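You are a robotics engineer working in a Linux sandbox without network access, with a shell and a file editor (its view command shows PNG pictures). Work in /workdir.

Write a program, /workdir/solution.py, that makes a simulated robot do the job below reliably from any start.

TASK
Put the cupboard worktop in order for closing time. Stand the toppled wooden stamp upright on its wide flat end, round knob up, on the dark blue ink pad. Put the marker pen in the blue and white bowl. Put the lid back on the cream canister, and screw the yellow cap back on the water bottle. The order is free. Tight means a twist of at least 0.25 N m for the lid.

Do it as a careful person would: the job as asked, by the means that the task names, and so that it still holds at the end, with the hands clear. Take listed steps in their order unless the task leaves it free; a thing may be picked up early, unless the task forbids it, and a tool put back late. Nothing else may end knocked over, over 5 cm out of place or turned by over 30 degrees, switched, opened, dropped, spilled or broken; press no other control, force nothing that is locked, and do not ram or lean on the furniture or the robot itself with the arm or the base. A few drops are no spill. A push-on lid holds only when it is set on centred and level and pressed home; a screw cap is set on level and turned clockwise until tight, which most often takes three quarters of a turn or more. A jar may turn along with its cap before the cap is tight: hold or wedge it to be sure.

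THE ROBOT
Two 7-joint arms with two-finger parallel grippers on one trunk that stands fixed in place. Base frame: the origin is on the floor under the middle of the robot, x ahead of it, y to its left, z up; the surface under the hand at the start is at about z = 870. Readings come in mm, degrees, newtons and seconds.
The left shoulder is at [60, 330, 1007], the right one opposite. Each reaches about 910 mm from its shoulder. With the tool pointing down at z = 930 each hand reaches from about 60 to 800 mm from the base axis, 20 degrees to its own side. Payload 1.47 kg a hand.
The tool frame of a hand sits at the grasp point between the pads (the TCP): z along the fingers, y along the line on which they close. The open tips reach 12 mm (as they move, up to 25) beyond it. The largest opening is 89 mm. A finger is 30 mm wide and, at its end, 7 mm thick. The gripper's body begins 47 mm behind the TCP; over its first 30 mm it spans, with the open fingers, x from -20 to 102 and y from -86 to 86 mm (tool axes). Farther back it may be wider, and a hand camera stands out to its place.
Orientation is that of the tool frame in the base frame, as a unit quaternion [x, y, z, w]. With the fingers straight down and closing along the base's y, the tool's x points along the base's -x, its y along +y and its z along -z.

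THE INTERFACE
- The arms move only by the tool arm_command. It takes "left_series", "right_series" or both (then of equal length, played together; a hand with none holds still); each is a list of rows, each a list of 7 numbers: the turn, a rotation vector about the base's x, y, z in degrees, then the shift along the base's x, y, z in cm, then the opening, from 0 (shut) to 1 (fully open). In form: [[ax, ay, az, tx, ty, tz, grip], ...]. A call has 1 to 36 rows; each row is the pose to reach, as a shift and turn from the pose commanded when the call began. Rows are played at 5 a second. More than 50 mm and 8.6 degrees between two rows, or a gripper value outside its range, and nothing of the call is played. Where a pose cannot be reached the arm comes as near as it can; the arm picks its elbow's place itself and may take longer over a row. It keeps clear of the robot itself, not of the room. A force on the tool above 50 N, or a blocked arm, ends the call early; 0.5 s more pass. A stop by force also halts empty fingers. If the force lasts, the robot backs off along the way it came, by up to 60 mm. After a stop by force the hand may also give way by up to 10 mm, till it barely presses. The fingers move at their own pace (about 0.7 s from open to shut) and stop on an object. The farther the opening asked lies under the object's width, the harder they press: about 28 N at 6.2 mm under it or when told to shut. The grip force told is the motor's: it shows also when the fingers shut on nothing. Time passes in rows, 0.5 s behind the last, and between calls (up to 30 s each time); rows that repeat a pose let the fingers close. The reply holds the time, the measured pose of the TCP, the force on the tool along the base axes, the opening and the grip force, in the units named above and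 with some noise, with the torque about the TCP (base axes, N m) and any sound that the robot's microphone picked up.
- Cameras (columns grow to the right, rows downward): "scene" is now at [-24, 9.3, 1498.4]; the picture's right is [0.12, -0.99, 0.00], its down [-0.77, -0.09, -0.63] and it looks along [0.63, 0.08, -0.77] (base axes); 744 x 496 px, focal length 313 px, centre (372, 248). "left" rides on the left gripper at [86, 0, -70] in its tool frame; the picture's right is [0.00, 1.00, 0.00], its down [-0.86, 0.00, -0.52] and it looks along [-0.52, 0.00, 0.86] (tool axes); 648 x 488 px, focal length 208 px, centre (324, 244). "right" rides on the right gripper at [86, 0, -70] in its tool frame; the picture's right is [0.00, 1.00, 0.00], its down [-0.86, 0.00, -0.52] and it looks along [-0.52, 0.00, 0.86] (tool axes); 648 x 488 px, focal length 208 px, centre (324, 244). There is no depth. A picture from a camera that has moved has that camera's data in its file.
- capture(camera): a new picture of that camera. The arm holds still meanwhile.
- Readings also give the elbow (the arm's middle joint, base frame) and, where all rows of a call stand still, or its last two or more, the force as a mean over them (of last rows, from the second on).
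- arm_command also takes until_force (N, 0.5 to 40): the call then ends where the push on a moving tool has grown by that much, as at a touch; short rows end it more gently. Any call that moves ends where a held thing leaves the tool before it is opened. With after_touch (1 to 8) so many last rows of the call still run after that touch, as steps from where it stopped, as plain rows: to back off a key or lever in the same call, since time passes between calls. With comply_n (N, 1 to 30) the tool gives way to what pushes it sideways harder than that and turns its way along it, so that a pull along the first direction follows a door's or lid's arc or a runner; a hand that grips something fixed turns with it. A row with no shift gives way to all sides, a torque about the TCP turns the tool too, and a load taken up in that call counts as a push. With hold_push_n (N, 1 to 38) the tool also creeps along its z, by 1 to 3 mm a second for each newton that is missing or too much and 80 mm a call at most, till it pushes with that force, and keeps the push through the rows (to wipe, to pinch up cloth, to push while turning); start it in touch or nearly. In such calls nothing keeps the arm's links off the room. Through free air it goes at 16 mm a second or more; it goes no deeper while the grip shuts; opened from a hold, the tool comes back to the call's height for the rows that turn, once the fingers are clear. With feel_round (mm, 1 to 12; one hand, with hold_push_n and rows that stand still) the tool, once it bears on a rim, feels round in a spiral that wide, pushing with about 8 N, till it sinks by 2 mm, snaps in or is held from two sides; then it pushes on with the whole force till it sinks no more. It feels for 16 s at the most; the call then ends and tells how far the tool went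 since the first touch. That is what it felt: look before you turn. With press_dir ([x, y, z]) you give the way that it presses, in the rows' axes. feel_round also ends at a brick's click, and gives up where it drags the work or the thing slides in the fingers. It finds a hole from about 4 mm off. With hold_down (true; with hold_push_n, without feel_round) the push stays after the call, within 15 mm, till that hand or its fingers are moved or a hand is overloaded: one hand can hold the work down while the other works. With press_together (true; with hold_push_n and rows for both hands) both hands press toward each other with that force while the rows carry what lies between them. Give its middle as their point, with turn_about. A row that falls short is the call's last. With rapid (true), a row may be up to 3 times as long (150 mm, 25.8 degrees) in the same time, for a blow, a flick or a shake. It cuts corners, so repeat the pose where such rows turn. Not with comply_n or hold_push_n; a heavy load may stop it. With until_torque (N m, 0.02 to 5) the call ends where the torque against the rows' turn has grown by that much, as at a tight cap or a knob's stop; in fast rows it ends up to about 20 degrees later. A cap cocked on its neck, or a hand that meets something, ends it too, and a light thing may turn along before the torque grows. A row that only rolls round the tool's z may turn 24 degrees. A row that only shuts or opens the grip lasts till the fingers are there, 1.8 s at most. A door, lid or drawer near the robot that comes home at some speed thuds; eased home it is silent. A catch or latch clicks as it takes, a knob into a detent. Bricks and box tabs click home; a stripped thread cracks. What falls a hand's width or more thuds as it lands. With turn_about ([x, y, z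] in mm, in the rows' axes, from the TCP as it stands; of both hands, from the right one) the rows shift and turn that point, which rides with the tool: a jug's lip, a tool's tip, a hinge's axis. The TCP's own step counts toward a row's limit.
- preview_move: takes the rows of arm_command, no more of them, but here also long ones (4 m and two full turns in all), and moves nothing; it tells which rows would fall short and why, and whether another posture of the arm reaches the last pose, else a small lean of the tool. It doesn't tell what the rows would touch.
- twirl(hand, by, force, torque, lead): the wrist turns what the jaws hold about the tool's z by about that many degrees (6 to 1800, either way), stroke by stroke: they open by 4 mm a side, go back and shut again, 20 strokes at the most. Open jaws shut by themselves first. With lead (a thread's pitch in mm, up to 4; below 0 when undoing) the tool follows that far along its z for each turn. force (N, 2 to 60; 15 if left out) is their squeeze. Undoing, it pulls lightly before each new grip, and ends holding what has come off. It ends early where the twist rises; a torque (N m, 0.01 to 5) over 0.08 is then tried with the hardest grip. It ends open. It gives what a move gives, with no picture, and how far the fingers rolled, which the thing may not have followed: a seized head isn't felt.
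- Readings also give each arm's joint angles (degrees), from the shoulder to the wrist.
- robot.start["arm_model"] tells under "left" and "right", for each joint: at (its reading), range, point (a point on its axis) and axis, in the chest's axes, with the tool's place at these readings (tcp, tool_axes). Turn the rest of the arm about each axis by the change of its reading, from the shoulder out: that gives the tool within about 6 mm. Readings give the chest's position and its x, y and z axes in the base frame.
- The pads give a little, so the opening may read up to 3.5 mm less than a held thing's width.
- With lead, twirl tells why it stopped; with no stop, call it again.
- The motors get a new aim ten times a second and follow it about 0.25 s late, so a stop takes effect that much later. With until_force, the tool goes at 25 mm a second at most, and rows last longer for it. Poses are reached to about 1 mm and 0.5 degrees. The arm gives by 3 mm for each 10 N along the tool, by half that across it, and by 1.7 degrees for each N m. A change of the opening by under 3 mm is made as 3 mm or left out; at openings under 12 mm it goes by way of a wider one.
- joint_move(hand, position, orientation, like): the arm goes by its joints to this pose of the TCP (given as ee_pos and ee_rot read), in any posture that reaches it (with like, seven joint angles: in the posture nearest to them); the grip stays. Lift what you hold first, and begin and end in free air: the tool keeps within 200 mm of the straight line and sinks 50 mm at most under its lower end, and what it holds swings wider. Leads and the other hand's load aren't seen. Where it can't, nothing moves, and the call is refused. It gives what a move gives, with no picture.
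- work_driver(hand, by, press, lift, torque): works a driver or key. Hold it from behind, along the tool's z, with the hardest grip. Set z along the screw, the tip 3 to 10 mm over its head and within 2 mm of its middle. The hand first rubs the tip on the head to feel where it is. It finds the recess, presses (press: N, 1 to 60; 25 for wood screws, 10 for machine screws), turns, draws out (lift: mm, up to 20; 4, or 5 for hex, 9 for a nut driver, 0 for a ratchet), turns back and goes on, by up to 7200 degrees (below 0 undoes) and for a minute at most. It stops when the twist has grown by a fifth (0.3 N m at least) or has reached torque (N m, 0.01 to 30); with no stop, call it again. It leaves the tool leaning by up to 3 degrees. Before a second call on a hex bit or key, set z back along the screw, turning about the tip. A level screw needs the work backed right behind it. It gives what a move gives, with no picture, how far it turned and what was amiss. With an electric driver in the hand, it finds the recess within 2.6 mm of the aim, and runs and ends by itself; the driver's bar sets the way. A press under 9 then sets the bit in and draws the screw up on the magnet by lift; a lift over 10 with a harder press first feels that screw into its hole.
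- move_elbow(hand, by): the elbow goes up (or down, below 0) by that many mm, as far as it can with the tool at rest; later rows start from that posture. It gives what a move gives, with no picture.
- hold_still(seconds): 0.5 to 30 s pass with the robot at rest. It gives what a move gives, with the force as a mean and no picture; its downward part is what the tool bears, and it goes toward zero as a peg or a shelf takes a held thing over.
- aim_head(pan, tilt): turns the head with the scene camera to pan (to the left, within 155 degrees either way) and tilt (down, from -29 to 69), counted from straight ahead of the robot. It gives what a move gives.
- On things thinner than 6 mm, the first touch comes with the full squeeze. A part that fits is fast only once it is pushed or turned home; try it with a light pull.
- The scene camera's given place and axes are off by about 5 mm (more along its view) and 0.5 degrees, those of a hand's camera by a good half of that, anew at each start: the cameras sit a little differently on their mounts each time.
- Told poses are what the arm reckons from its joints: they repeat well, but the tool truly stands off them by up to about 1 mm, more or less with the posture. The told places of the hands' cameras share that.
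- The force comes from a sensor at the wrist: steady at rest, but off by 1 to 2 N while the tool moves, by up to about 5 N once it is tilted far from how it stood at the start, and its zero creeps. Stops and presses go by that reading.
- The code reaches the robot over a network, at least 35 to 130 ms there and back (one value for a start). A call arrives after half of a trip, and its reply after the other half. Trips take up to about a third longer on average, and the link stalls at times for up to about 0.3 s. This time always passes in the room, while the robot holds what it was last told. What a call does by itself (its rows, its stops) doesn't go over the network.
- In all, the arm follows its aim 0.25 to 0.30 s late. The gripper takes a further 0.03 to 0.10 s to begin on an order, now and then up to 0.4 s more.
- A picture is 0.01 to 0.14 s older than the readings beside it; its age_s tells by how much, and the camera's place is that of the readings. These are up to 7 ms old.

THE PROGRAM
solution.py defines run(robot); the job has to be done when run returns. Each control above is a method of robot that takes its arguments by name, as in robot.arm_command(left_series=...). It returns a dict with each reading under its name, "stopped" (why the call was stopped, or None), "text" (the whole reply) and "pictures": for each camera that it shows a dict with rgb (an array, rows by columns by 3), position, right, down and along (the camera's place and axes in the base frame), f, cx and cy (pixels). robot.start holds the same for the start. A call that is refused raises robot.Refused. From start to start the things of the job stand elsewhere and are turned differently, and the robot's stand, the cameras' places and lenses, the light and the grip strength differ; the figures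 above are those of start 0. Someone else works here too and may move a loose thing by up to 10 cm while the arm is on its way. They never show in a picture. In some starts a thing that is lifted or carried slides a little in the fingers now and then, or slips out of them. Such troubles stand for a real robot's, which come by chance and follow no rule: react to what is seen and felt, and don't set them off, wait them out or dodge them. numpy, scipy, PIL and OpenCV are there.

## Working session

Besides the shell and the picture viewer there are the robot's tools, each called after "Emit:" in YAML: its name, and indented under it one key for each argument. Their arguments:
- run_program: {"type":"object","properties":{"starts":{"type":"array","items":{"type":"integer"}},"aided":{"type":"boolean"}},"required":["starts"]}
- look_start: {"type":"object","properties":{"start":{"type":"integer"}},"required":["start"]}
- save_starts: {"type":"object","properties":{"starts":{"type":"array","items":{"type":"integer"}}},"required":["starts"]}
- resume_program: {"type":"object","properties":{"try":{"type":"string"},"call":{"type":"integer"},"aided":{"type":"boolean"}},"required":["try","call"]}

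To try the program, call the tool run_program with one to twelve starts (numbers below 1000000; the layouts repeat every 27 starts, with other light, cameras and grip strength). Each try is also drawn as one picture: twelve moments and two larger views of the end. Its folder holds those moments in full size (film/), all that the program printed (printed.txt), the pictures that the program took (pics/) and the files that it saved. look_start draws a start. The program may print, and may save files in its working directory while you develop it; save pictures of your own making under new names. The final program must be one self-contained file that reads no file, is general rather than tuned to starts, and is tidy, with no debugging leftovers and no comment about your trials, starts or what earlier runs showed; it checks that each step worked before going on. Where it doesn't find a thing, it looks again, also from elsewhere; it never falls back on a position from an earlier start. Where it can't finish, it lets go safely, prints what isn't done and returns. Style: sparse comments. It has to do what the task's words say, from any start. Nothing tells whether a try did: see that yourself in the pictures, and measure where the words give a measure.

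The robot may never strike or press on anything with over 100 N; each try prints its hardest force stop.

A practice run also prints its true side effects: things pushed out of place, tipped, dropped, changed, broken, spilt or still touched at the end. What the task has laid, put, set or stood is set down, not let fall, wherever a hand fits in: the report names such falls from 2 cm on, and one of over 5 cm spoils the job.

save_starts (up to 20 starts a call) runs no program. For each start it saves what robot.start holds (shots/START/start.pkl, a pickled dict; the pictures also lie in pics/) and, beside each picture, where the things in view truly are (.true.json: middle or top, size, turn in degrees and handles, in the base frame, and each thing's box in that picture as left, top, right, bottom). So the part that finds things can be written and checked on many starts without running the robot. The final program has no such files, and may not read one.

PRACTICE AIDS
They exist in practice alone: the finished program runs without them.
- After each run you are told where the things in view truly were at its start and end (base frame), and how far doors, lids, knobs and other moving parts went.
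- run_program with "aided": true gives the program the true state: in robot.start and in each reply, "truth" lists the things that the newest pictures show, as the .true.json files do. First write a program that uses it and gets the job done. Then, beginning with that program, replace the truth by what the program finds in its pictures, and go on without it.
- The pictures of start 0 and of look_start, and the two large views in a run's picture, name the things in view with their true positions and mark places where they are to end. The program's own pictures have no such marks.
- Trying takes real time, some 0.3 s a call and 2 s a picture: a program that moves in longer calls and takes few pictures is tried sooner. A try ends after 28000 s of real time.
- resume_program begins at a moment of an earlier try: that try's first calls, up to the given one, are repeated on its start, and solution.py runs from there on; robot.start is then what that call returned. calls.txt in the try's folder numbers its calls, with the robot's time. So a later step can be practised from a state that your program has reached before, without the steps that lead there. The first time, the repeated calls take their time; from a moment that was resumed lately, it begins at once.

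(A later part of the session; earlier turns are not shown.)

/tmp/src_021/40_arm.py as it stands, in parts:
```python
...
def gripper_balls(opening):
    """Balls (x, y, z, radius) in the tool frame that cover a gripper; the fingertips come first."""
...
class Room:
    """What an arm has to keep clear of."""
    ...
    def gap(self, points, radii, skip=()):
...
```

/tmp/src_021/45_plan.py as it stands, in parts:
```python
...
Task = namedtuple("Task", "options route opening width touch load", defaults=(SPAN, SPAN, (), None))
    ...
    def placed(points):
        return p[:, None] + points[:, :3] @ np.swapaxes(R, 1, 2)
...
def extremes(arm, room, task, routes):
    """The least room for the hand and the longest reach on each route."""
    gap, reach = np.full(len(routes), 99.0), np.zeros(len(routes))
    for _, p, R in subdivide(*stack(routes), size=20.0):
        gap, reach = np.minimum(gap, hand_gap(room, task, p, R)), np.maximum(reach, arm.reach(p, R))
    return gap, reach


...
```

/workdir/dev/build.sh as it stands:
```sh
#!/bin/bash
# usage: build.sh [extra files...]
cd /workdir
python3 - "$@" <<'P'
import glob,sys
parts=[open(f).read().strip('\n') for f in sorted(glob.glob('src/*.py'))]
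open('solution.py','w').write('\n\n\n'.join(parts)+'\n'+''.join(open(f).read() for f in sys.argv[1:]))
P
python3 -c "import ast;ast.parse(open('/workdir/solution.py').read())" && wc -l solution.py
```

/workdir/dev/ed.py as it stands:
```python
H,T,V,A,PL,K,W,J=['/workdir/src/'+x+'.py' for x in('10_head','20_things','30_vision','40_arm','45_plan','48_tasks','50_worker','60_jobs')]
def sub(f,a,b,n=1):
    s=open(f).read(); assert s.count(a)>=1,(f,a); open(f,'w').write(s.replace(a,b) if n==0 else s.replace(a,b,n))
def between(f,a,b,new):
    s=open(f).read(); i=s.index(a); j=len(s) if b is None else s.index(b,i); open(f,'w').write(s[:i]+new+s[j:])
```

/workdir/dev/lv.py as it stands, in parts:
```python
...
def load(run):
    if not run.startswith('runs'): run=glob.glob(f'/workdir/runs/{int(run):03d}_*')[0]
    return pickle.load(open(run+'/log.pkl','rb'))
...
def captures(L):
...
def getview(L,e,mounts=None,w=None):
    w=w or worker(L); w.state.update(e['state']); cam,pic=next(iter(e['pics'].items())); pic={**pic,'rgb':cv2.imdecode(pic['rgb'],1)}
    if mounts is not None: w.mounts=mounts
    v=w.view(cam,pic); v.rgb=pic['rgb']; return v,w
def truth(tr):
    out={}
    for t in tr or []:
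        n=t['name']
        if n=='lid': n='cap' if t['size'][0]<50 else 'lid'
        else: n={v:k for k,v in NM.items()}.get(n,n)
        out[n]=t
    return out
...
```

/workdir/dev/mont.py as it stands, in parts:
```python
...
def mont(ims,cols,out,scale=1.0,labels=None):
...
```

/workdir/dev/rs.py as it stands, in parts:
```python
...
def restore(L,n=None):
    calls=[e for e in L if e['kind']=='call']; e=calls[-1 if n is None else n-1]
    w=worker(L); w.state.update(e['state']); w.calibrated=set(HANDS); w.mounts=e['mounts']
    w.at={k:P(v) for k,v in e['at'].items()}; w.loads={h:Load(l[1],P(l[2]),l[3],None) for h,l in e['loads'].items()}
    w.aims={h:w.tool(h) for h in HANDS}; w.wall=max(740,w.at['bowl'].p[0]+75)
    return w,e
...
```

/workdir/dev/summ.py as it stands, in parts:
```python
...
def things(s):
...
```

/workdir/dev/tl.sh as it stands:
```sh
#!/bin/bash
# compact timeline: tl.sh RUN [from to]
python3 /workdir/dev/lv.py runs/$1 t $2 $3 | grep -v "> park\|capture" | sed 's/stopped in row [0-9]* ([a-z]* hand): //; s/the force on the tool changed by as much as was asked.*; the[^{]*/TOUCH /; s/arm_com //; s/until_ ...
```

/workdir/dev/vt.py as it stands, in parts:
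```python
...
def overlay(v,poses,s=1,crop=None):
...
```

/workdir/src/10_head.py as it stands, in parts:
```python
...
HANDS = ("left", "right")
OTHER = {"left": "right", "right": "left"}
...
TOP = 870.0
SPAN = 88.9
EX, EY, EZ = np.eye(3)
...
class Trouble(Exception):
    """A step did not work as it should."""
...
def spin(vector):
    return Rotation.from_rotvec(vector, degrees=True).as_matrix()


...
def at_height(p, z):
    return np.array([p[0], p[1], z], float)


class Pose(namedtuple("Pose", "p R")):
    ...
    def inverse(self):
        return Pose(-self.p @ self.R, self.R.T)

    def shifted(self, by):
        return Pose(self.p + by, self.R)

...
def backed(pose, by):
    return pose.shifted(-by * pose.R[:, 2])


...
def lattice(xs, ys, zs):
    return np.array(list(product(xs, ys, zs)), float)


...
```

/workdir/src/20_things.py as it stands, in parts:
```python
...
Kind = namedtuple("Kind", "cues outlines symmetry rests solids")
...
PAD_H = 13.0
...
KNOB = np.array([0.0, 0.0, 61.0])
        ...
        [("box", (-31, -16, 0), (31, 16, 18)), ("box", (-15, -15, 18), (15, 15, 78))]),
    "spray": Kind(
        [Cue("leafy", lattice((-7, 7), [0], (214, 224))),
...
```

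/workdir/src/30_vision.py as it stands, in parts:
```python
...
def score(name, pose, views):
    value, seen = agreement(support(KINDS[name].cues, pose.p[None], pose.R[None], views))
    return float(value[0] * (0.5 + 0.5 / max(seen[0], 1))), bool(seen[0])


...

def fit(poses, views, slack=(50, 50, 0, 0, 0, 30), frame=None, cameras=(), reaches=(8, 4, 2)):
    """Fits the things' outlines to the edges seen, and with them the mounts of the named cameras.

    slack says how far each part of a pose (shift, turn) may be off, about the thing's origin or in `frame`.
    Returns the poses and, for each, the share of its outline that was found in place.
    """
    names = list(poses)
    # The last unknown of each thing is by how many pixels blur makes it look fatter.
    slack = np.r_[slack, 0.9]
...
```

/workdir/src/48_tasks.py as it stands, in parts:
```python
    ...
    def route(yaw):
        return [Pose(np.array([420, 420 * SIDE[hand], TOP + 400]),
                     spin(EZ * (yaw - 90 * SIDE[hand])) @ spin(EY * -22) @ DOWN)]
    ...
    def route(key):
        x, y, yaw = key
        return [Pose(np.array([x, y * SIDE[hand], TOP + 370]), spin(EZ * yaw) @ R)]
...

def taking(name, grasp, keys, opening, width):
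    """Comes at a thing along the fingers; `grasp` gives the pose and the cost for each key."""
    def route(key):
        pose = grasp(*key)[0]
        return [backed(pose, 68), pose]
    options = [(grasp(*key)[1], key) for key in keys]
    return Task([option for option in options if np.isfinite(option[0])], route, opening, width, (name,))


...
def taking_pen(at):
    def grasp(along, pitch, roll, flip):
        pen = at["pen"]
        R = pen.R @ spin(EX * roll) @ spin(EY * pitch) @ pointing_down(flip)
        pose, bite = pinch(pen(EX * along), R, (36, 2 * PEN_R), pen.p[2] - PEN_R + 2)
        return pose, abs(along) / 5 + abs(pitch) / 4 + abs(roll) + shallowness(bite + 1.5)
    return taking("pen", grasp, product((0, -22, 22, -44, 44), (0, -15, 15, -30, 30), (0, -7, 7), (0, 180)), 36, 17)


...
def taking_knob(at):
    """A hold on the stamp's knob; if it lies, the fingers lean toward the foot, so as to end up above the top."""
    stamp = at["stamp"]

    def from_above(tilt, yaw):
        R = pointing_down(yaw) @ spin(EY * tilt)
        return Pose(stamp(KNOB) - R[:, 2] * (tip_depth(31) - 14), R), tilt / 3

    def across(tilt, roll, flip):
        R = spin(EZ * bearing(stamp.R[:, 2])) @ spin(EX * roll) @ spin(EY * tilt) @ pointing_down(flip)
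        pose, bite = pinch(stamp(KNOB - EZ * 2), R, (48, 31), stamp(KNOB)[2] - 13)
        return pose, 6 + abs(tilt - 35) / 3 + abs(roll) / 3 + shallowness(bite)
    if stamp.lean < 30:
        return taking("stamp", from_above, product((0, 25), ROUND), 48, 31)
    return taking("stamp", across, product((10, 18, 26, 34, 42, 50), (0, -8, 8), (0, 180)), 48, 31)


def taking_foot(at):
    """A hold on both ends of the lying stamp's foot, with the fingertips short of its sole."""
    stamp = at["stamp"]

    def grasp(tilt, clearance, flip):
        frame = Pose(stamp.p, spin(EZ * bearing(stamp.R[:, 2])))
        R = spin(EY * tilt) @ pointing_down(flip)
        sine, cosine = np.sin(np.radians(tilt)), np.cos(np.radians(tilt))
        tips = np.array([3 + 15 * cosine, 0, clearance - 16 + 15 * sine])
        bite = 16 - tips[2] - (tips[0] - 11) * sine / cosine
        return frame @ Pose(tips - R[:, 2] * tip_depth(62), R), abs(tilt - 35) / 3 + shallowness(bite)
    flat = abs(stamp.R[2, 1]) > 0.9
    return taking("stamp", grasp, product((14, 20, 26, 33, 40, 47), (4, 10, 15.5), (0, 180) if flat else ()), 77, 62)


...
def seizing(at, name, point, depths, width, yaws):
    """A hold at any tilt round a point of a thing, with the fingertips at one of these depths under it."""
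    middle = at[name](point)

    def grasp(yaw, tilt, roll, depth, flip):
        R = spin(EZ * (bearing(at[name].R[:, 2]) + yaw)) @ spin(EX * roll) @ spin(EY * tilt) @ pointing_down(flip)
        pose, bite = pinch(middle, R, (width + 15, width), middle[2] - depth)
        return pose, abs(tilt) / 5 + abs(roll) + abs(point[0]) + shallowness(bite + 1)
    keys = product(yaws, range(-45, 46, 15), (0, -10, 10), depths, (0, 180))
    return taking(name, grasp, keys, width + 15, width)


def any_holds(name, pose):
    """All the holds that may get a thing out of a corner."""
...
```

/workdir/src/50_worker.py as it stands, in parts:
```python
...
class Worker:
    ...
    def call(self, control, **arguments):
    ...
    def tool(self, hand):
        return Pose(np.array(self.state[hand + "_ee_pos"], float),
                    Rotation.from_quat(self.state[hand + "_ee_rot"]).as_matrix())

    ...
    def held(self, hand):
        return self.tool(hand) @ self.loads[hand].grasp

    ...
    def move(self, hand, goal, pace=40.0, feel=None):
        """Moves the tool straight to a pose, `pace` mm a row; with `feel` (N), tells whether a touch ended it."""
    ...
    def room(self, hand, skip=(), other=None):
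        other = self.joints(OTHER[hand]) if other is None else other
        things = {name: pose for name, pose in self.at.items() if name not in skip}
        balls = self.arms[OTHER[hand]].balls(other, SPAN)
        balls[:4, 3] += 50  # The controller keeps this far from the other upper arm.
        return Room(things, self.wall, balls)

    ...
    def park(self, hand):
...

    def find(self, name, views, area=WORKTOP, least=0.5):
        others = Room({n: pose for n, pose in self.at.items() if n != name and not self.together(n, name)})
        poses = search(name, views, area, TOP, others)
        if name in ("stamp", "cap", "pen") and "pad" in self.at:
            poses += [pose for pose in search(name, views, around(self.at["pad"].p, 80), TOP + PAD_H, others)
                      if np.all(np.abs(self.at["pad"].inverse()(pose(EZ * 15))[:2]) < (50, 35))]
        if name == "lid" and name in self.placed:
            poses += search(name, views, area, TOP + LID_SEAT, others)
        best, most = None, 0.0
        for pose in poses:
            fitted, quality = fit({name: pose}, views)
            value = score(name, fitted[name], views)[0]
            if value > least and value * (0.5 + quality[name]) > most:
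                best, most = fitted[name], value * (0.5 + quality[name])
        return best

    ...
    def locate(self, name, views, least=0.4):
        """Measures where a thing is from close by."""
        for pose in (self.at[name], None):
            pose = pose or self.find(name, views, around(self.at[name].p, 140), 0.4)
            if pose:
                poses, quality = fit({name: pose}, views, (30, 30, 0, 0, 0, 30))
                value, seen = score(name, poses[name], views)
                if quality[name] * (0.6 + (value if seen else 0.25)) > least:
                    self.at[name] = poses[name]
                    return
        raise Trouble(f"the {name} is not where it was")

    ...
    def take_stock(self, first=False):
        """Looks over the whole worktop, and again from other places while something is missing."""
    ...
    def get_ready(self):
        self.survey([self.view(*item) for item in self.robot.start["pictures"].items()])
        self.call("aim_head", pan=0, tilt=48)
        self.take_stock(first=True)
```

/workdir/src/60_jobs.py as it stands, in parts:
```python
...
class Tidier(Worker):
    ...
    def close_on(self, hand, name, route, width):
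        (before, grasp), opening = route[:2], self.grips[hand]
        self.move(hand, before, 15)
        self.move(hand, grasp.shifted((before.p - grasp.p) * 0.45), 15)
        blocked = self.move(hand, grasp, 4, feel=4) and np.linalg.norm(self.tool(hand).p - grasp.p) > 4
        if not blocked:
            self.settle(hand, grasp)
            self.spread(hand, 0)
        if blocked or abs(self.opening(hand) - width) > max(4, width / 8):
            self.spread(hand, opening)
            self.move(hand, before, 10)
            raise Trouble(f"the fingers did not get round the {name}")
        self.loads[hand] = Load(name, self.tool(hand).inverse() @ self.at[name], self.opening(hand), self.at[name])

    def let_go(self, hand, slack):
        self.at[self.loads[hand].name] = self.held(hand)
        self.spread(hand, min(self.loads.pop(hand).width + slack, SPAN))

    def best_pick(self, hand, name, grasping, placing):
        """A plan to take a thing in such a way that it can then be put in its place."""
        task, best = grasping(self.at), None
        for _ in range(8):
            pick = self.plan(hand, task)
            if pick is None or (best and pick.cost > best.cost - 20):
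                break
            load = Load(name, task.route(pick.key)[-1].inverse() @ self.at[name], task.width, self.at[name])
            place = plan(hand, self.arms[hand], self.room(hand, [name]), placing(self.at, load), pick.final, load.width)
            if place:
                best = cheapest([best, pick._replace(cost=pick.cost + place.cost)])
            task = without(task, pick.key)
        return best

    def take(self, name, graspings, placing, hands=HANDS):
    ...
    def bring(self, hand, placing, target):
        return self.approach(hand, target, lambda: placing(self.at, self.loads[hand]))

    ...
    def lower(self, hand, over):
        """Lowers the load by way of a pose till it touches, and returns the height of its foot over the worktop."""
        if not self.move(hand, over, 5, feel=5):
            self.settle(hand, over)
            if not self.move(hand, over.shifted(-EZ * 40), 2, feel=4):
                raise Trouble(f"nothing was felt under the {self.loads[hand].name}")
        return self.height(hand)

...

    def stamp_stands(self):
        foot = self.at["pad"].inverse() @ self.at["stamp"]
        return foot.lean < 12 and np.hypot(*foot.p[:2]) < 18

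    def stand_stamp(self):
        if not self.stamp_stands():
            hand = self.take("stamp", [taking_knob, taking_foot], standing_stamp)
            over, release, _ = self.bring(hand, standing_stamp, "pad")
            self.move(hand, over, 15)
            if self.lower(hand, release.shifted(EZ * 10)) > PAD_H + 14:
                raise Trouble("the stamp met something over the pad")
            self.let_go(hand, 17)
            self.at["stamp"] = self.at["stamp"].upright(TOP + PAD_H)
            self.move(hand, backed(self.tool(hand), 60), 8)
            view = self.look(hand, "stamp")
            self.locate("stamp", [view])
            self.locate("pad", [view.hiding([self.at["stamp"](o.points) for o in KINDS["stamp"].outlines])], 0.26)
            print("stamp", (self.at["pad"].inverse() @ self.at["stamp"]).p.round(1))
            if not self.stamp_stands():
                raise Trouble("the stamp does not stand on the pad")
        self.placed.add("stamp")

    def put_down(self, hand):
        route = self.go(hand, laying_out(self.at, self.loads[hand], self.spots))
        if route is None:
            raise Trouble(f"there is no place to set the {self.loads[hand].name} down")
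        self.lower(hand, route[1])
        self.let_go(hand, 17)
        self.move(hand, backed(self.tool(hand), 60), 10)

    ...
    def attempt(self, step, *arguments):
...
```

View /tmp/m.png

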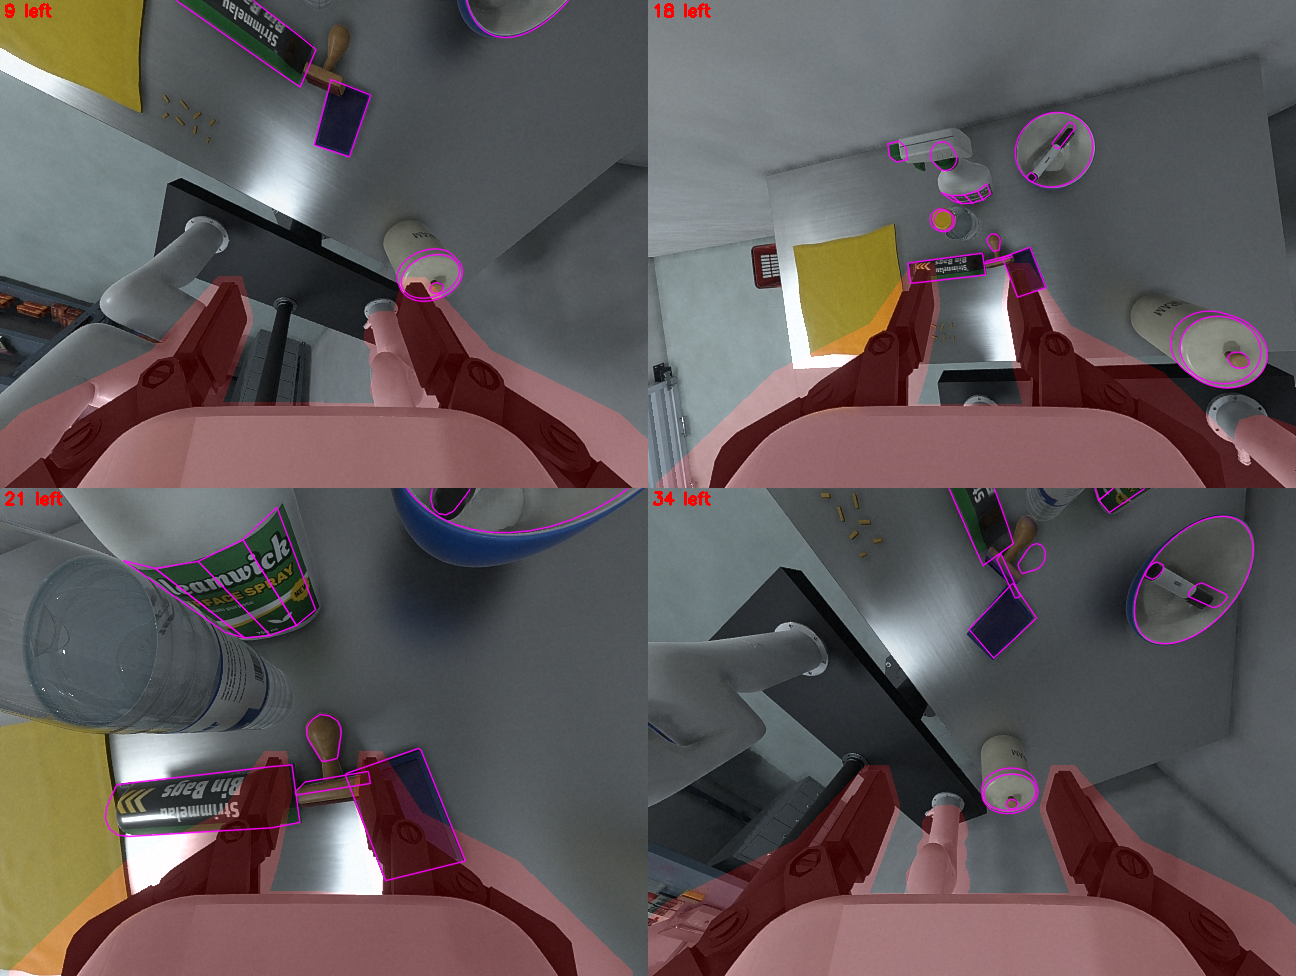

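```bash
cd /workdir && cat > /tmp/t.py <<'E'
import sys; sys.path.insert(0,'/workdir/dev')
from rs import *
L=load('runs/022_start12')
calls=[e for e in L if e['kind']=='call']
for n in (21,22,23,24,25):
    w,e=restore(L,n); t=w.tool('left'); print(n,t.p,t.R.T.round(2).tolist(),e['args'],e['reply'].get('left_wrist_torque'), e['state']['left_joint angles'])
    b=gripper_balls(46); pts=t(b[:,:3])
    for k in ('stamp','roll','pad','bottle','spray'):
        g=Room({k:w.at[k]}).gap(pts,b[:,3]); i=g.argmin(); print('    ',k,g[i].round(1),b[i],pts[i])
print(truth(calls[20]['reply']['truth'])['stamp'],truth(calls[20]['reply']['truth'])['roll'])
print(truth(calls[33]['reply']['truth'])['stamp'])
print(calls[22]['reply']['text'][:900])
E
python3 /tmp/t.py
```

```text
21 [555.4 199.1 963.6] [[0.85, -0.21, 0.49], [-0.14, -0.98, -0.17], [0.52, 0.08, -0.85]] {'camera': 'left'} None [12.2, -6.7, 4.7, 135.6, -30.1, 25.2, 30.8]
     stamp 31.6 [-10.   26.5  18.2   5. ] [552.6 176.7 938.6]
     roll 24.1 [-10.  -26.5  18.2   5. ] [560.  228.4 947.7]
     pad 50.6 [-10.   26.5  18.2   5. ] [552.6 176.7 938.6]
     bottle 33.1 [ 10.  -26.5  18.2   5. ] [576.9 224.3 957.5]
     spray 83.6 [ 86.   0. -70.  24.] [ 592.   176.1 1065.7]
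22 [553.2 200.4 964. ] [[0.83, -0.26, 0.49], [-0.2, -0.97, -0.17], [0.52, 0.05, -0.85]] {'left_series': ([4.0995469591375517e-16, -4.975375413020529e-15, -3.25791253727741, -0.2422949417496511, 0.10633248408156248, 0.0, 0.5174353205849268], 2)} [0.22, 0.04, 0.14] [12.7, -7.5, 3.5, 137.0, -27.5, 23.3, 25.1]
     stamp 32.0 [-10.   26.5  18.2   5. ] [549.2 178.2 939. ]
     roll 23.8 [-10.  -26.5  18.2   5. ] [559.5 229.4 948.1]
     pad 51.0 [-10.   26.5  18.2   5. ] [549.2 178.2 939. ]
     bottle 33.8 [ 10.  -26.5  18.2   5. ] [576.1 224.3 958. ]
     spray 87.3 [ 86.   0. -70.  24.] [ 588.3  175.2 1066.1]
23 [574.2 198.9 937.6] [[0.83, -0.25, 0.5], [-0.2, -0.97, -0.16], [0.53, 0.04, -0.85]] {'left_series': ([-7.099687156803639e-16, 5.284144866976386e-16, 5.159225040570206e-16, 1.9440481957837732, 0.1841464743906755, -3.189728309502141, 0.5174353205849268], 4)} [0.03, 0.08, 0.15] [11.2, -1.2, 3.4, 135.0, -32.4, 18.2, 29.0]
     stamp 13.1 [-10.   26.5  18.2   5. ] [570.4 176.4 912.8]
     roll 12.1 [ -7.  -29.    4.2   9. ] [576.3 228.9 935.2]
     pad 27.6 [-10.   26.5  18.2   5. ] [570.4 176.4 912.8]
     bottle 19.2 [ 10.  -26.5  18.2   5. ] [597.3 222.7 931.5]
     spray 68.4 [ 86.   0. -70.  24.] [ 608.2  174.8 1040.4]
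24 [579.5 202.6 922.3] [[0.83, -0.26, 0.49], [-0.2, -0.97, -0.17], [0.52, 0.05, -0.85]] {'left_series': ([-5.404315280569726e-16, 5.284144866976386e-16, 6.192505720732433e-16, 1.5905848874594426, 0.15066529722873553, -2.6097777077744695, 0.5174353205849268], 9), 'until_force': 4} [0.26, 0.04, 0.16] [10.7, 1.5, 3.0, 134.2, -35.2, 17.2, 31.0]
     stamp 5.1 [-10.   26.5  18.2   5. ] [575.5 180.4 897.3]
     roll 5.7 [  0.  -32.  -14.8  16. ] [578.  232.8 940.4]
     pad 18.8 [-10.   26.5  18.2   5. ] [575.5 180.4 897.3]
     bottle 13.0 [ 10.  -26.5  18.2   5. ] [602.5 226.5 916.3]
     spray 60.2 [ 86.   0. -70.  24.] [ 614.4  177.4 1024.5]
25 [578.6 202.5 922.1] [[0.83, -0.26, 0.49], [-0.2, -0.97, -0.17], [0.52, 0.05, -0.85]] {'left_series': ([0.0, 0.0, 0.0, 0.0, 0.0, 0.0, 0.5174353205849268], 2)} [0.3, 0.04, 0.15] [10.7, 1.3, 3.0, 134.5, -35.5, 17.0, 31.2]
     stamp 5.2 [-10.   26.5  18.2   5. ] [574.6 180.3 897.1]
     roll 5.4 [  0.  -32.  -14.8  16. ] [577.2 232.7 940.2]
     pad 17.9 [-10.   26.5  18.2   5. ] [574.6 180.3 897.1]
     bottle 13.6 [ 10.  -26.5  18.2   5. ] [601.6 226.3 916.1]
     spray 61.0 [ 86.   0. -70.  24.] [ 613.5  177.2 1024.3]
{'name': 'rubber stamp', 'centre': [573.0, 205.0, 889.0], 'size': [62.0, 32.0, 78.0], 'yaw': 99.0, 'tilt': 101, 'foot_top_z': [858.0, 921.0], 'handles': [[595.0, 207.0, 885.0]]} {'name': 'roll of bin bags', 'centre': [544.0, 330.0, 896.0], 'size': [190.0, 50.0, 53.0], 'yaw': 90.0, 'tilt': 2, 'foot_top_z': [869.0, 924.0]}
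{'name': 'rubber stamp', 'centre': [572.0, 231.0, 886.0], 'size': [62.0, 32.0, 78.0], 'yaw': 114.0, 'tilt': 89, 'foot_top_z': [869.0, 902.0], 'handles': [[592.0, 240.0, 886.0]]}
time: 376.0
left_ee_pos: [574.2, 198.9, 937.6]
left_ee_rot: [0.954, -0.117, 0.271, -0.052]
left_force: [0.6, -4.0, 8.1]
left_wrist_torque: [0.03, 0.08, 0.15]
left_opening: 46.9
left_finger_force: 1.9
left_joint angles: [11.2, -1.2, 3.4, 135.0, -32.4, 18.2, 29.0]
left_elbow: [105.0, 317.9, 1301.0]
right_ee_pos: [419.9, -420.8, 1270.0]
right_ee_rot: [0.694, -0.693, -0.136, -0.136]
right_force: [0.9, 0.6, -1.2]
right_wrist_torque: [-0.02, 0.12, 0.07]
right_opening: 88.7
right_finger_force: 0.0
right_joint angles: [-21.5, -1.2, -7.5, 68.0, 22.8, 122.3, 71.7]
right_elbow: [100.1, -352.9, 1301.0]
left joints allow a turn about the tool's z of: [200.0, -140.0]
chest position: [-0.1, -0.0, 1007.1]
chest axes: [[1.0, 0.0, 0.0001], [0.0, 1.0, 0.0001], [-0.0001, -0.0001, 1.0]]
head pan, tilt: [0.0, 48.0]
```

```bash
cd /workdir && python3 - <<'E'
import sys; sys.path.insert(0,'/workdir/dev')
from ed import *
sub(T,'''    "spray": Kind(''','''    "foot": Kind([], [], 0, [], [("box", (-31, -16, 0), (31, 16, 18))]),
    "spray": Kind(''')
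open(T,'a').write('''

def propped(stamp, pad):
    """The pose of a stamp on its side, with those of its three ends raised that lie over the pad."""
    ends = stamp([(-26, 0, 9), (26, 0, 9), KNOB])
    rise = TOP + 16 + PAD_H * np.all(np.abs(pad.inverse()(ends)[:, :2]) < (52, 37), 1) - ends[:, 2]
    ahead, aside, up = np.linalg.solve(np.c_[(ends - stamp.p)[:, :2], np.ones(3)], rise)
    return Pose(stamp.p + EZ * up, spin(np.degrees([aside, -ahead, 0])) @ stamp.R)
''')
sub(W,'''        balls = self.arms[OTHER[hand]].balls(other, SPAN)''','''        if "stamp" in things:
            things["foot"] = things["stamp"]
        balls = self.arms[OTHER[hand]].balls(other, SPAN)''')
sub(W,'''    def find(self, name''','''    def fitted(self, name, pose, views):
        """A thing's pose as fitted to the pictures, and the share of its outline that bears it out."""
        poses, quality = fit({name: pose}, views)
        if name == "stamp" and abs(pose.R[2, 1]) > 0.85 and "pad" in self.at:
            rest = propped(poses[name], self.at["pad"])
            if abs(rest.R[2, 1]) < 0.999:
                poses, quality = fit({name: rest}, views, (30, 30, 2, 5, 5, 30))
        return poses[name], quality[name]

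    def find(self, name''')
between(W,"        for pose in poses:\n            fitted, quality","        return best",'''        for pose in poses:
            pose, quality = self.fitted(name, pose, views)
            value = score(name, pose, views)[0]
            if value > least and value * (0.5 + quality) > most:
                best, most = pose, value * (0.5 + quality)
''')
between(W,"                poses, quality = fit({name: pose}, views, (30, 30, 0, 0, 0, 30))","                    return\n",'''                pose, quality = self.fitted(name, pose, views)
                value, seen = score(name, pose, views)
                if quality * (0.6 + (value if seen else 0.25)) > least:
                    self.at[name] = pose
''')
sub(V,"slack=(50, 50, 0, 0, 0, 30)","slack=(40, 40, 0, 0, 0, 30)")
sub(K,'''    return Task([option for option in options if np.isfinite(option[0])], route, opening, width, (name,))''','''    return Task([option for option in options if np.isfinite(option[0])], route, opening, width, touch)''')
sub(K,'def taking(name, grasp, keys, opening, width):','def taking(touch, grasp, keys, opening, width):')
sub(K,'''    return taking("pen", grasp, product((0, -22, 22, -44, 44), (0, -15, 15, -30, 30), (0, -7, 7), (0, 180)), 36, 17)''','''    return taking(["pen"], grasp, product((0, -22, 22, -44, 44), (0, -15, 15, -30, 30), (0, -7, 7), (0, 180)), 36, 17)''')
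sub(K,'taking("stamp", from_above','taking(["stamp"], from_above')
sub(K,'taking("stamp", across','taking(["stamp"], across')
sub(K,'''    flat = abs(stamp.R[2, 1]) > 0.9
    return taking("stamp", grasp, product((14, 20, 26, 33, 40, 47), (4, 10, 15.5), (0, 180) if flat else ()), 77, 62)''','''    keys = product((14, 20, 26, 33, 40, 47), (4, 10, 15.5), (0, 180)) if abs(stamp.R[2, 1]) > 0.99 else ()
    return taking(["stamp", "foot"], grasp, keys, 77, 62)''')
sub(K,"    return taking(name, grasp, keys, width + 15, width)",'    return taking([name, "foot"] if name == "stamp" and point[2] < 18 else [name], grasp, keys, width + 15, width)')
sub(J,'''        self.move(hand, grasp.shifted((before.p - grasp.p) * 0.45), 15)
''','')
E
cat > /tmp/t.py <<'E'
import sys; sys.path.insert(0,'/workdir/dev')
from rs import *
L=load('runs/022_start12'); C={n:e for n,e,_ in captures(L)}
w,_=restore(L,20); V=[getview(L,C[n],None,restore(L,20)[0])[0] for n in (4,5,6,9,14)]
def show(p): print(p(EZ*39),p(KNOB),p.lean,p(lattice((-31,31),(-16,16),(0,18)))[:,2].max())
p=w.find('stamp',V); show(p); w.at['stamp']=p
v=getview(L,C[21],None,w)[0]; w.locate('stamp',[v]); show(w.at['stamp'])
mont([overlay(v,{'stamp':w.at['stamp']},3,(w.at['stamp'].p,90))],1,'/tmp/m.png',1,[''])
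w,_=restore(L,16); w.at['stamp']=pose=p;name='stamp'
w.spots=np.mean(list(combinations_with_replacement([at_height(p.p,TOP) for p in w.at.values()],2)),1)
pl=partial(laying_out,spots=w.spots)
for gr in any_holds(name,pose):
    for h in HANDS:
        p=w.best_pick(h,name,gr,pl); print(gr.keywords['point'],h,p and (p.cost,p.key))
    t=gr(w.at); routes=[t.route(k) for _,k in t.options]; g,r=extremes(w.arms['left'],w.room('left'),t,routes)
    print(len(routes),[(t.options[i][1],round(g[i].item(),1),int(r[i])) for i in np.argsort(-g)[:4]])
E
python3 /tmp/t.py
```

```text
[573.4 205.8 887.7] [595.1 207.9 884.4] 98.52941493912964 916.6249838991783
[572.2 204.4 889.7] [593.9 206.6 887.2] 96.3964962808685 917.133701555262
[ 0.  0. 59.] left None
[ 0.  0. 59.] right None
420 [((0, -15, 10, 13, 180), 1.0, 459), ((0, -15, 10, 13, 0), 1.0, 459), ((0, -15, 0, 6, 0), 0.7, 440), ((-15, -30, 10, 13, 0), -0.2, 367)]
(0, 0, 10) left None
(0, 0, 10) right None
44 [((0, -45, 10, 12, 180), -9.0, 295), ((0, -45, 10, 12, 0), -9.0, 295), ((0, -30, 10, 12, 0), -9.0, 349), ((0, -30, 10, 12, 180), -9.0, 349)]
(-25, 0, 9) left (np.float64(100.66287064399998), (90, 0, 0, 3, 180))
(-25, 0, 9) right (np.float64(110.89250875673353), (90, -15, 0, 12, 180))
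44 [((90, 0, 0, 3, 0), 13.5, 490), ((90, 0, 0, 3, 180), 13.5, 490), ((90, -45, 10, 12, 180), 6.9, 626), ((90, -45, 10, 12, 0), 6.9, 626)]
(25, 0, 9) left None
(25, 0, 9) right None
44 [((90, -45, -10, 12, 180), -6.3, 519), ((90, -45, -10, 12, 0), -6.4, 519), ((90, -30, -10, 12, 180), -6.6, 478), ((90, -30, -10, 12, 0), -6.6, 478)]
```

View /tmp/m.png

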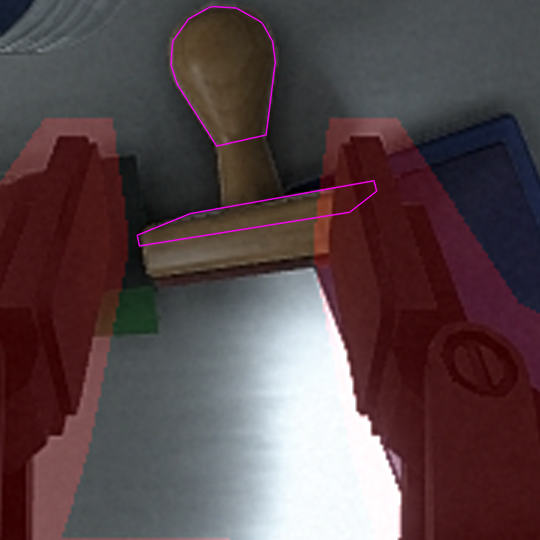

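```bash
cd /workdir && python3 - <<'E'
import sys; sys.path.insert(0,'/workdir/dev')
from ed import *
sub(K,'''    keys = product((14, 20, 26, 33, 40, 47), (4, 10, 15.5), (0, 180)) if abs(stamp.R[2, 1]) > 0.99 else ()
''','''    level = stamp.lean > 60 and abs(stamp.R[2, 0]) < 0.12
    keys = product((14, 20, 26, 33, 40, 47), (4, 10, 15.5), (0, 180)) if level else ()
''')
E
dev/build.sh dev/log.py /tmp/res.py
```

```text
1803 solution.py
```

Emit:
resume_program:
  try: "runs/021_start12"
  call: 154
  aided: true

```text
start 12: the program ran to its end; ended at 504 s after 87 calls; force stops 0; side effects: none; picture: runs/023_start12/film.png
truly, at the start (base frame, mm): rubber stamp middle [419.0, 315.0, 886.0], turned 100.0 degrees; ink pad middle [511.0, 150.0, 876.0], turned -167.0 degrees; water bottle middle [635.0, 263.0, 976.0], turned -113.0 degrees; canister middle [382.0, -114.0, 937.0], turned 111.0 degrees; marker pen middle [405.0, -7.0, 879.0], turned -168.0 degrees; cereal bowl middle [752.0, 64.0, 904.0], turned 69.0 degrees; lid middle [400.0, 77.0, 876.0], turned 90.0 degrees; sev crumb middle [364.0, 344.0, 872.0], turned 168.0 degrees; lid middle [620.0, -123.0, 892.0], turned 90.0 degrees; sev crumb middle [369.0, 368.0, 872.0], turned 180.0 degrees; sev crumb middle [393.0, 370.0, 872.0], turned 149.0 degrees; sev crumb middle [370.0, 393.0, 872.0], turned -114.0 degrees; spray bottle trigger middle [720.0, 284.0, 1095.0], turned to -0.0 degrees (shut 0.0, open 20.0); roll of bin bags middle [544.0, 330.0, 896.0], turned 90.0 degrees; sev crumb middle [366.0, 417.0, 872.0], turned 147.0 degrees
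truly, at the end (base frame, mm): rubber stamp middle [511.0, 149.0, 922.0], turned -177.0 degrees; ink pad middle [511.0, 150.0, 876.0], turned -167.0 degrees; water bottle middle [635.0, 264.0, 976.0], turned -110.0 degrees; canister middle [383.0, -114.0, 937.0], turned 111.0 degrees; marker pen middle [749.0, 66.0, 929.0], turned -45.0 degrees; cereal bowl middle [753.0, 63.0, 904.0], turned 69.0 degrees; lid middle [635.0, 264.0, 1080.0], turned -130.0 degrees; spray bottle trigger middle [720.0, 284.0, 1095.0], turned to -0.0 degrees (shut 0.0, open 20.0); sev crumb middle [370.0, 393.0, 872.0], turned -114.0 degrees; lid middle [383.0, -114.0, 1013.0], turned 90.0 degrees; roll of bin bags middle [544.0, 331.0, 896.0], turned 90.0 degrees
truly, parts that move: spray bottle trigger turns from 0 (shut) to 20 (open) degrees: -0 at the start, -0 to -0 on the way, -0 at the end
The stamp is laid out in a clear place first.
stamp [ -3.2 -31.6  13. ]
Trouble: the stamp does not stand on the pad.
{'lid', 'pen', 'cap', 'stamp'}
```

```bash
cd /workdir && dev/tl.sh 023_start12 16 76 | cut -c1-180 | grep -v "12[267][0-9]\.[0-9]\]"; python3 - <<'E'
import sys; sys.path.insert(0,'dev')
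from rs import *
L=load('runs/023_start12'); print([(n,next(iter(e['pics']))) for n,e,_ in captures(L)])
E
```

```text
   > stand_stamp
   > take stamp
      TROUBLE take neither hand can bring the stamp to its place
      TROUBLE stand_stamp neither hand can bring the stamp to its place
   > take stamp
   > approach left stamp
 20 t 378.0 l [546.5 179.2 988.0] F[-0.1 -0.5 -0.4] op33.3   
      located stamp [572.6 205.6 888.3] err [-0.4  0.6 -0.7]
   > close_on left stamp 18
 22 t 379.4 l [546.6 177.9 988.2] F[0.1 -0.6 -0.2] op33.3   
 23 t 383.9 l [546.7 178.3 920.8] F[0.0 -0.5 -0.3] op33.3 uf=4  
 24 t 385.4 l [546.6 178.2 920.6] F[-0.1 -0.9 -0.4] op16.7   
 25 t 387.1 l [547.1 178.7 956.1] F[-0.1 -0.8 -1.1] op16.7   
      load [23.8 -9.2 18.7] [-82.7  -3.7  -5.7] stamp [573.9 206.1 932.6] err [-1.1  0.1  2.6] lean 97.1 89
   > put_down left
 27 t 389.6 l [547.1 178.7 1027.1] F[0.1 -0.5 -0.9] op16.7   
 28 t 394.5 l [570.6 5.1 971.1] F[-0.1 -0.8 -0.5] op16.7   
 29 t 397.5 l [570.4 4.8 927.3] F[0.0 -0.8 0.4] op16.7 uf=5 TOUCH 
 30 t 398.8 l [570.4 4.8 927.3] F[0.1 -1.0 -0.5] op34.0   
 31 t 401.1 l [574.9 -1.7 986.3] F[0.1 -1.1 -0.5] op34.0   
   > take_stock
   > stand_stamp
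   > take stamp
   > approach left stamp
 50 t 445.1 l [514.4 -51.2 962.2] F[0.6 -2.0 -0.3] op48.3   
      located stamp [558.4 -23.6 886. ] err [1.4 1.4 0. ]
   > close_on left stamp 31
 52 t 446.4 l [514.3 -51.1 962.5] F[0.7 -2.1 -0.5] op48.3   
 53 t 450.7 l [539.2 -35.1 901.5] F[0.7 -2.0 -0.3] op48.3 uf=4  
 54 t 452.2 l [539.0 -35.3 901.6] F[1.0 -2.1 -0.1] op31.3   
 55 t 453.9 l [538.8 -35.5 937.1] F[0.9 -2.2 -1.0] op31.3   
      load [48.  -0.1 40.6] [-87.7 -87.7  55.1] stamp [557.4 -23.9 921.5] err [1.4 0.1 0.5] lean 90.2 89
   > approach left pad
 57 t 455.8 l [537.7 -35.4 984.2] F[1.0 -1.9 -0.7] op31.3   
 58 t 460.3 l [512.7 134.5 983.7] F[1.8 -4.4 -1.3] op31.3   
      load [46.6 -0.1 42.3] [-89.1 -89.   53.8] stamp [511.8 151.2 962.4] err [-0.2  1.2  0.4] lean 2.3 2
      located pad [510.5 149.9 876.5] err [-0.5 -0.1  0.5]
 62 t 462.0 l [510.8 133.4 983.6] F[1.5 -4.0 -1.6] op31.3   
 63 t 464.3 l [510.7 133.9 953.5] F[1.6 -4.2 -1.4] op31.3 uf=5  
 64 t 465.4 l [511.7 134.1 954.5] F[1.5 -4.2 -1.2] op31.3   
 65 t 467.7 l [511.6 134.1 943.9] F[1.7 -4.2 -0.2] op31.3 uf=4 TOUCH 
 66 t 469.0 l [511.6 134.1 943.9] F[1.4 -4.2 -0.7] op49.0   
 67 t 471.5 l [514.9 81.6 971.6] F[1.4 -4.0 -1.0] op49.0   
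      located stamp [511.6 126.6 922. ] err [  0.6 -22.4   0. ]
      located pad [514.8 158.2 876.5] err [3.8 8.2 0.5]
      TROUBLE stand_stamp the stamp does not stand on the pad
   > recover
 69 t 474.1 l [426.8 130.8 1215.5] F[1.5 -4.5 -0.7] op49.0   
   > take_stock
[(4, 'scene'), (5, 'left'), (6, 'right'), (9, 'left'), (14, 'right'), (18, 'left'), (19, 'scene'), (21, 'left'), (26, 'left'), (34, 'scene'), (35, 'left'), (36, 'right'), (39, 'left'), (44, 'right'), (48, 'left'), (49, 'scene'), (51, 'left'), (56, 'left'), (59, 'left'), (60, 'scene'), (61, 'left'), (68, 'left'), (72, 'scene'), (73, 'left'), (74, 'right'), (77, 'left'), (82, 'right'), (85, 'scene'), (86, 'left'), (87, 'right')]
```

```bash
cd /workdir && python3 dev/lv.py runs/023_start12 p 61 68
```

```text
(no output)
```

View /tmp/m.png

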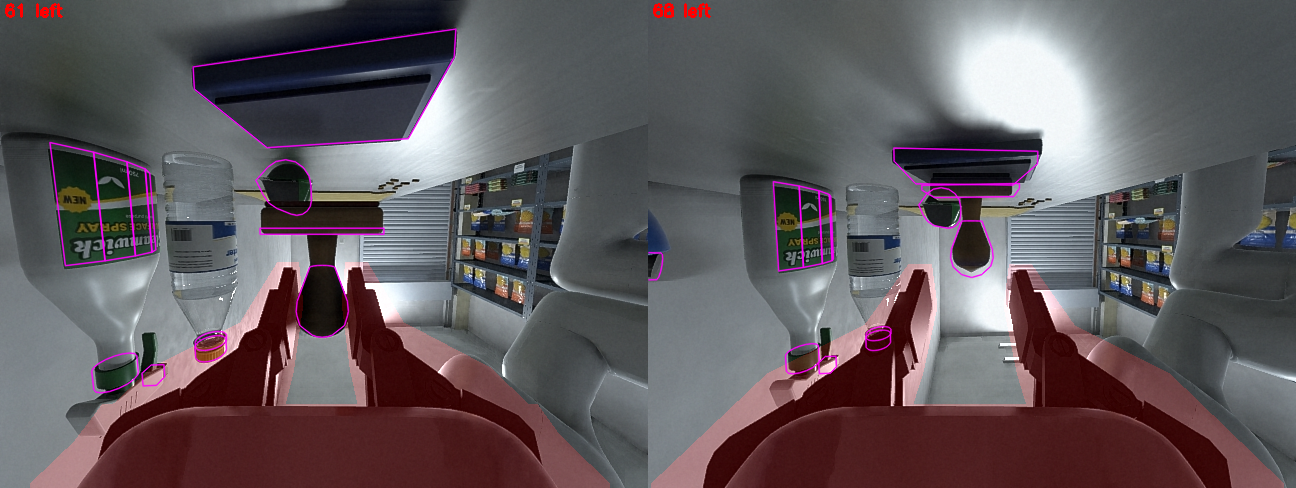

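```bash
cd /workdir && python3 - <<'E'
import sys; sys.path.insert(0,'/workdir/dev')
from ed import *
between(J,"    def stamp_stands(self):","    def put_down(",'''    def stamp_stands(self):
        foot = "stamp" in self.at and self.at["pad"].inverse() @ self.at["stamp"]
        return foot and foot.lean < 12 and np.hypot(*foot.p[:2]) < 18

    def stand_stamp(self):
        if not self.stamp_stands():
            hand = self.take("stamp", [taking_knob, taking_foot], standing_stamp)
            over, release, _ = self.bring(hand, standing_stamp, "pad")
            self.move(hand, over, 15)
            if self.lower(hand, release.shifted(EZ * 10)) > PAD_H + 14:
                raise Trouble("the stamp met something over the pad")
            self.let_go(hand, 17)
            self.move(hand, backed(self.tool(hand), 60), 8)
            self.park(hand)
            del self.at["stamp"]
            self.take_stock()
            print("stamp", "stamp" in self.at and (self.at["pad"].inverse() @ self.at["stamp"]).p.round(1))
            if not self.stamp_stands():
                raise Trouble("the stamp does not stand on the pad")
        self.placed.add("stamp")

''')
E
cat > dev/x5.py <<'E'

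def _real_run(robot):
    t=Tidier(robot); t.get_ready()
    def tr(name):
        r=t.call("capture",camera="scene")
        return [(x["centre"],x.get("tilt")) for x in r["truth"] if x["name"]=="lid" and (x["size"][0]<50)==(name=="cap")]
    for name,gr,pl,hs in (("cap",taking_cap,capping,(60,130,200,270,270)),("lid",taking_lid,lidding,(100,180,180))):
        for i,h in enumerate(hs):
            try:
                hand=t.take(name,[gr],pl)
            except Trouble as e:
                print(name,"trouble",e); t.attempt(t.recover); break
            t.move(hand,t.tool(hand).shifted(EZ*(h-35)),25); p=t.held(hand).p; ld=t.loads.pop(hand)
            d=(i%2)*np.array([1.0,0,0])*1.5
            rows=[[0,0,0,*map(float,d*k),0.0 if k<2 else (ld.width+6)/SPAN] for k in range(1,7)]
            t.call("arm_command",**{hand+"_series":rows}); t.aims[hand]=t.tool(hand); t.grips[hand]=ld.width+6
            t.park(hand); now=tr(name); print(name,h,p.round(),now,flush=True)
            t.take_stock()
            if not now or now[0][1]>20 or name not in t.at: break
E
dev/build.sh dev/log.py dev/x5.py
```

```text
1810 solution.py
```

Emit:
run_program:
  starts: [1,4,13]
  aided: true

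```text
start 1: the program ran to its end; ended at 143 s after 74 calls; force stops 0; side effects: none; picture: runs/024_start1/film.png
truly, at the start (base frame, mm): rubber stamp middle [427.0, 271.0, 886.0], turned 96.0 degrees; ink pad middle [398.0, 192.0, 876.0], turned -51.0 degrees; water bottle middle [599.0, 122.0, 976.0], turned -177.0 degrees; canister middle [497.0, -316.0, 937.0], turned 73.0 degrees; marker pen middle [558.0, -110.0, 879.0], turned -89.0 degrees; cereal bowl middle [761.0, -56.0, 904.0], turned 26.0 degrees; lid middle [466.0, -50.0, 876.0], turned 90.0 degrees
truly, at the end (base frame, mm): rubber stamp middle [427.0, 271.0, 886.0], turned 96.0 degrees; ink pad middle [398.0, 192.0, 876.0], turned -51.0 degrees; water bottle middle [599.0, 122.0, 976.0], turned -177.0 degrees; canister middle [497.0, -316.0, 937.0], turned 73.0 degrees; marker pen middle [558.0, -110.0, 879.0], turned -89.0 degrees; cereal bowl middle [761.0, -56.0, 904.0], turned 26.0 degrees; sev crumb middle [398.0, 342.0, 872.0], turned -117.0 degrees; roll of bin bags middle [544.0, 280.0, 896.0], turned 90.0 degrees; microfibre cloth middle [499.0, 571.0, 873.0], its own corners [[673.0, 411.0, 873.0], [658.0, 734.0, 873.0], [335.0, 725.0, 874.0], [350.0, 402.0, 873.0]], 100% lying open
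truly, parts that move: spray bottle trigger turns from 0 (shut) to 20 (open) degrees: -0 at the start, -0 to -0 on the way, -0 at the end; right store cupboard door turns from 0 (shut) to 108 (open) degrees: 0 at the start, 0 to 0 on the way, 0 at the end
cap 60 [465. -50. 930.] []
lid 100 [ 686. -249.  969.] []

start 4: the program ran to its end; ended at 139 s after 74 calls; force stops 0; side effects: none; picture: runs/024_start4/film.png
truly, at the start (base frame, mm): rubber stamp middle [369.0, 265.0, 886.0], turned 100.0 degrees; ink pad middle [299.0, 173.0, 876.0], turned 81.0 degrees; water bottle middle [496.0, 124.0, 976.0], turned -143.0 degrees; canister middle [409.0, -346.0, 937.0], turned -142.0 degrees; marker pen middle [403.0, -97.0, 879.0], turned 174.0 degrees; cereal bowl middle [737.0, -90.0, 904.0], turned -79.0 degrees; spray bottle trigger middle [712.0, 157.0, 1095.0], turned to -0.0 degrees (shut 0.0, open 20.0); roll of bin bags middle [494.0, 280.0, 896.0], turned 90.0 degrees; lid middle [392.0, -50.0, 876.0], turned 90.0 degrees; sev crumb middle [343.0, 320.0, 872.0], turned 149.0 degrees; sev crumb middle [319.0, 318.0, 872.0], turned 180.0 degrees; sev crumb middle [320.0, 343.0, 872.0], turned -114.0 degrees; spray bottle middle [712.0, 121.0, 1005.0], turned -90.0 degrees; lid middle [612.0, -250.0, 892.0], turned 90.0 degrees
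truly, at the end (base frame, mm): rubber stamp middle [369.0, 265.0, 886.0], turned 100.0 degrees; ink pad middle [299.0, 173.0, 876.0], turned 81.0 degrees; water bottle middle [496.0, 124.0, 976.0], turned -143.0 degrees; canister middle [409.0, -346.0, 937.0], turned -142.0 degrees; marker pen middle [403.0, -97.0, 879.0], turned 174.0 degrees; cereal bowl middle [737.0, -90.0, 904.0], turned -79.0 degrees; roll of bin bags middle [494.0, 280.0, 896.0], turned 90.0 degrees; microfibre cloth middle [449.0, 571.0, 873.0], its own corners [[623.0, 411.0, 873.0], [608.0, 734.0, 873.0], [285.0, 725.0, 874.0], [300.0, 402.0, 873.0]], 100% lying open; spray bottle trigger middle [712.0, 157.0, 1095.0], turned to -0.0 degrees (shut 0.0, open 20.0)
truly, parts that move: spray bottle trigger turns from 0 (shut) to 20 (open) degrees: -0 at the start, -0 to -0 on the way, -0 at the end; right store cupboard door turns from 0 (shut) to 108 (open) degrees: 0 at the start, 0 to 0 on the way, 0 at the end
cap 60 [391. -52. 930.] []
lid 100 [ 611. -249.  970.] []

start 13: the program ran to its end; ended at 115 s after 59 calls; force stops 0; side effects: none; picture: runs/024_start13/film.png
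truly, at the start (base frame, mm): rubber stamp middle [419.0, 215.0, 886.0], turned 100.0 degrees; ink pad middle [410.0, 81.0, 876.0], turned 91.0 degrees; water bottle middle [578.0, -11.0, 976.0], turned -115.0 degrees; canister middle [447.0, -387.0, 937.0], turned 88.0 degrees; marker pen middle [452.0, -168.0, 879.0], turned 93.0 degrees; cereal bowl middle [726.0, -62.0, 904.0], turned 9.0 degrees; lid middle [400.0, -14.0, 876.0], turned 90.0 degrees; spray bottle trigger middle [720.0, 192.0, 1095.0], turned to -0.0 degrees (shut 0.0, open 20.0); roll of bin bags middle [544.0, 230.0, 896.0], turned 90.0 degrees
truly, at the end (base frame, mm): rubber stamp middle [419.0, 215.0, 886.0], turned 100.0 degrees; ink pad middle [410.0, 81.0, 876.0], turned 91.0 degrees; water bottle middle [578.0, -11.0, 976.0], turned -115.0 degrees; canister middle [447.0, -387.0, 937.0], turned 88.0 degrees; marker pen middle [452.0, -168.0, 879.0], turned 93.0 degrees; cereal bowl middle [726.0, -62.0, 904.0], turned 9.0 degrees; spray bottle trigger middle [720.0, 192.0, 1095.0], turned to -0.0 degrees (shut 0.0, open 20.0); microfibre cloth middle [499.0, 521.0, 873.0], its own corners [[673.0, 361.0, 873.0], [658.0, 684.0, 873.0], [335.0, 675.0, 874.0], [350.0, 352.0, 873.0]], 100% lying open; roll of bin bags middle [544.0, 230.0, 896.0], turned 90.0 degrees
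truly, parts that move: spray bottle trigger turns from 0 (shut) to 20 (open) degrees: -0 at the start, -0 to -0 on the way, -0 at the end
cap trouble neither hand can bring the cap to its place
lid 100 [ 618. -213.  970.] []
```

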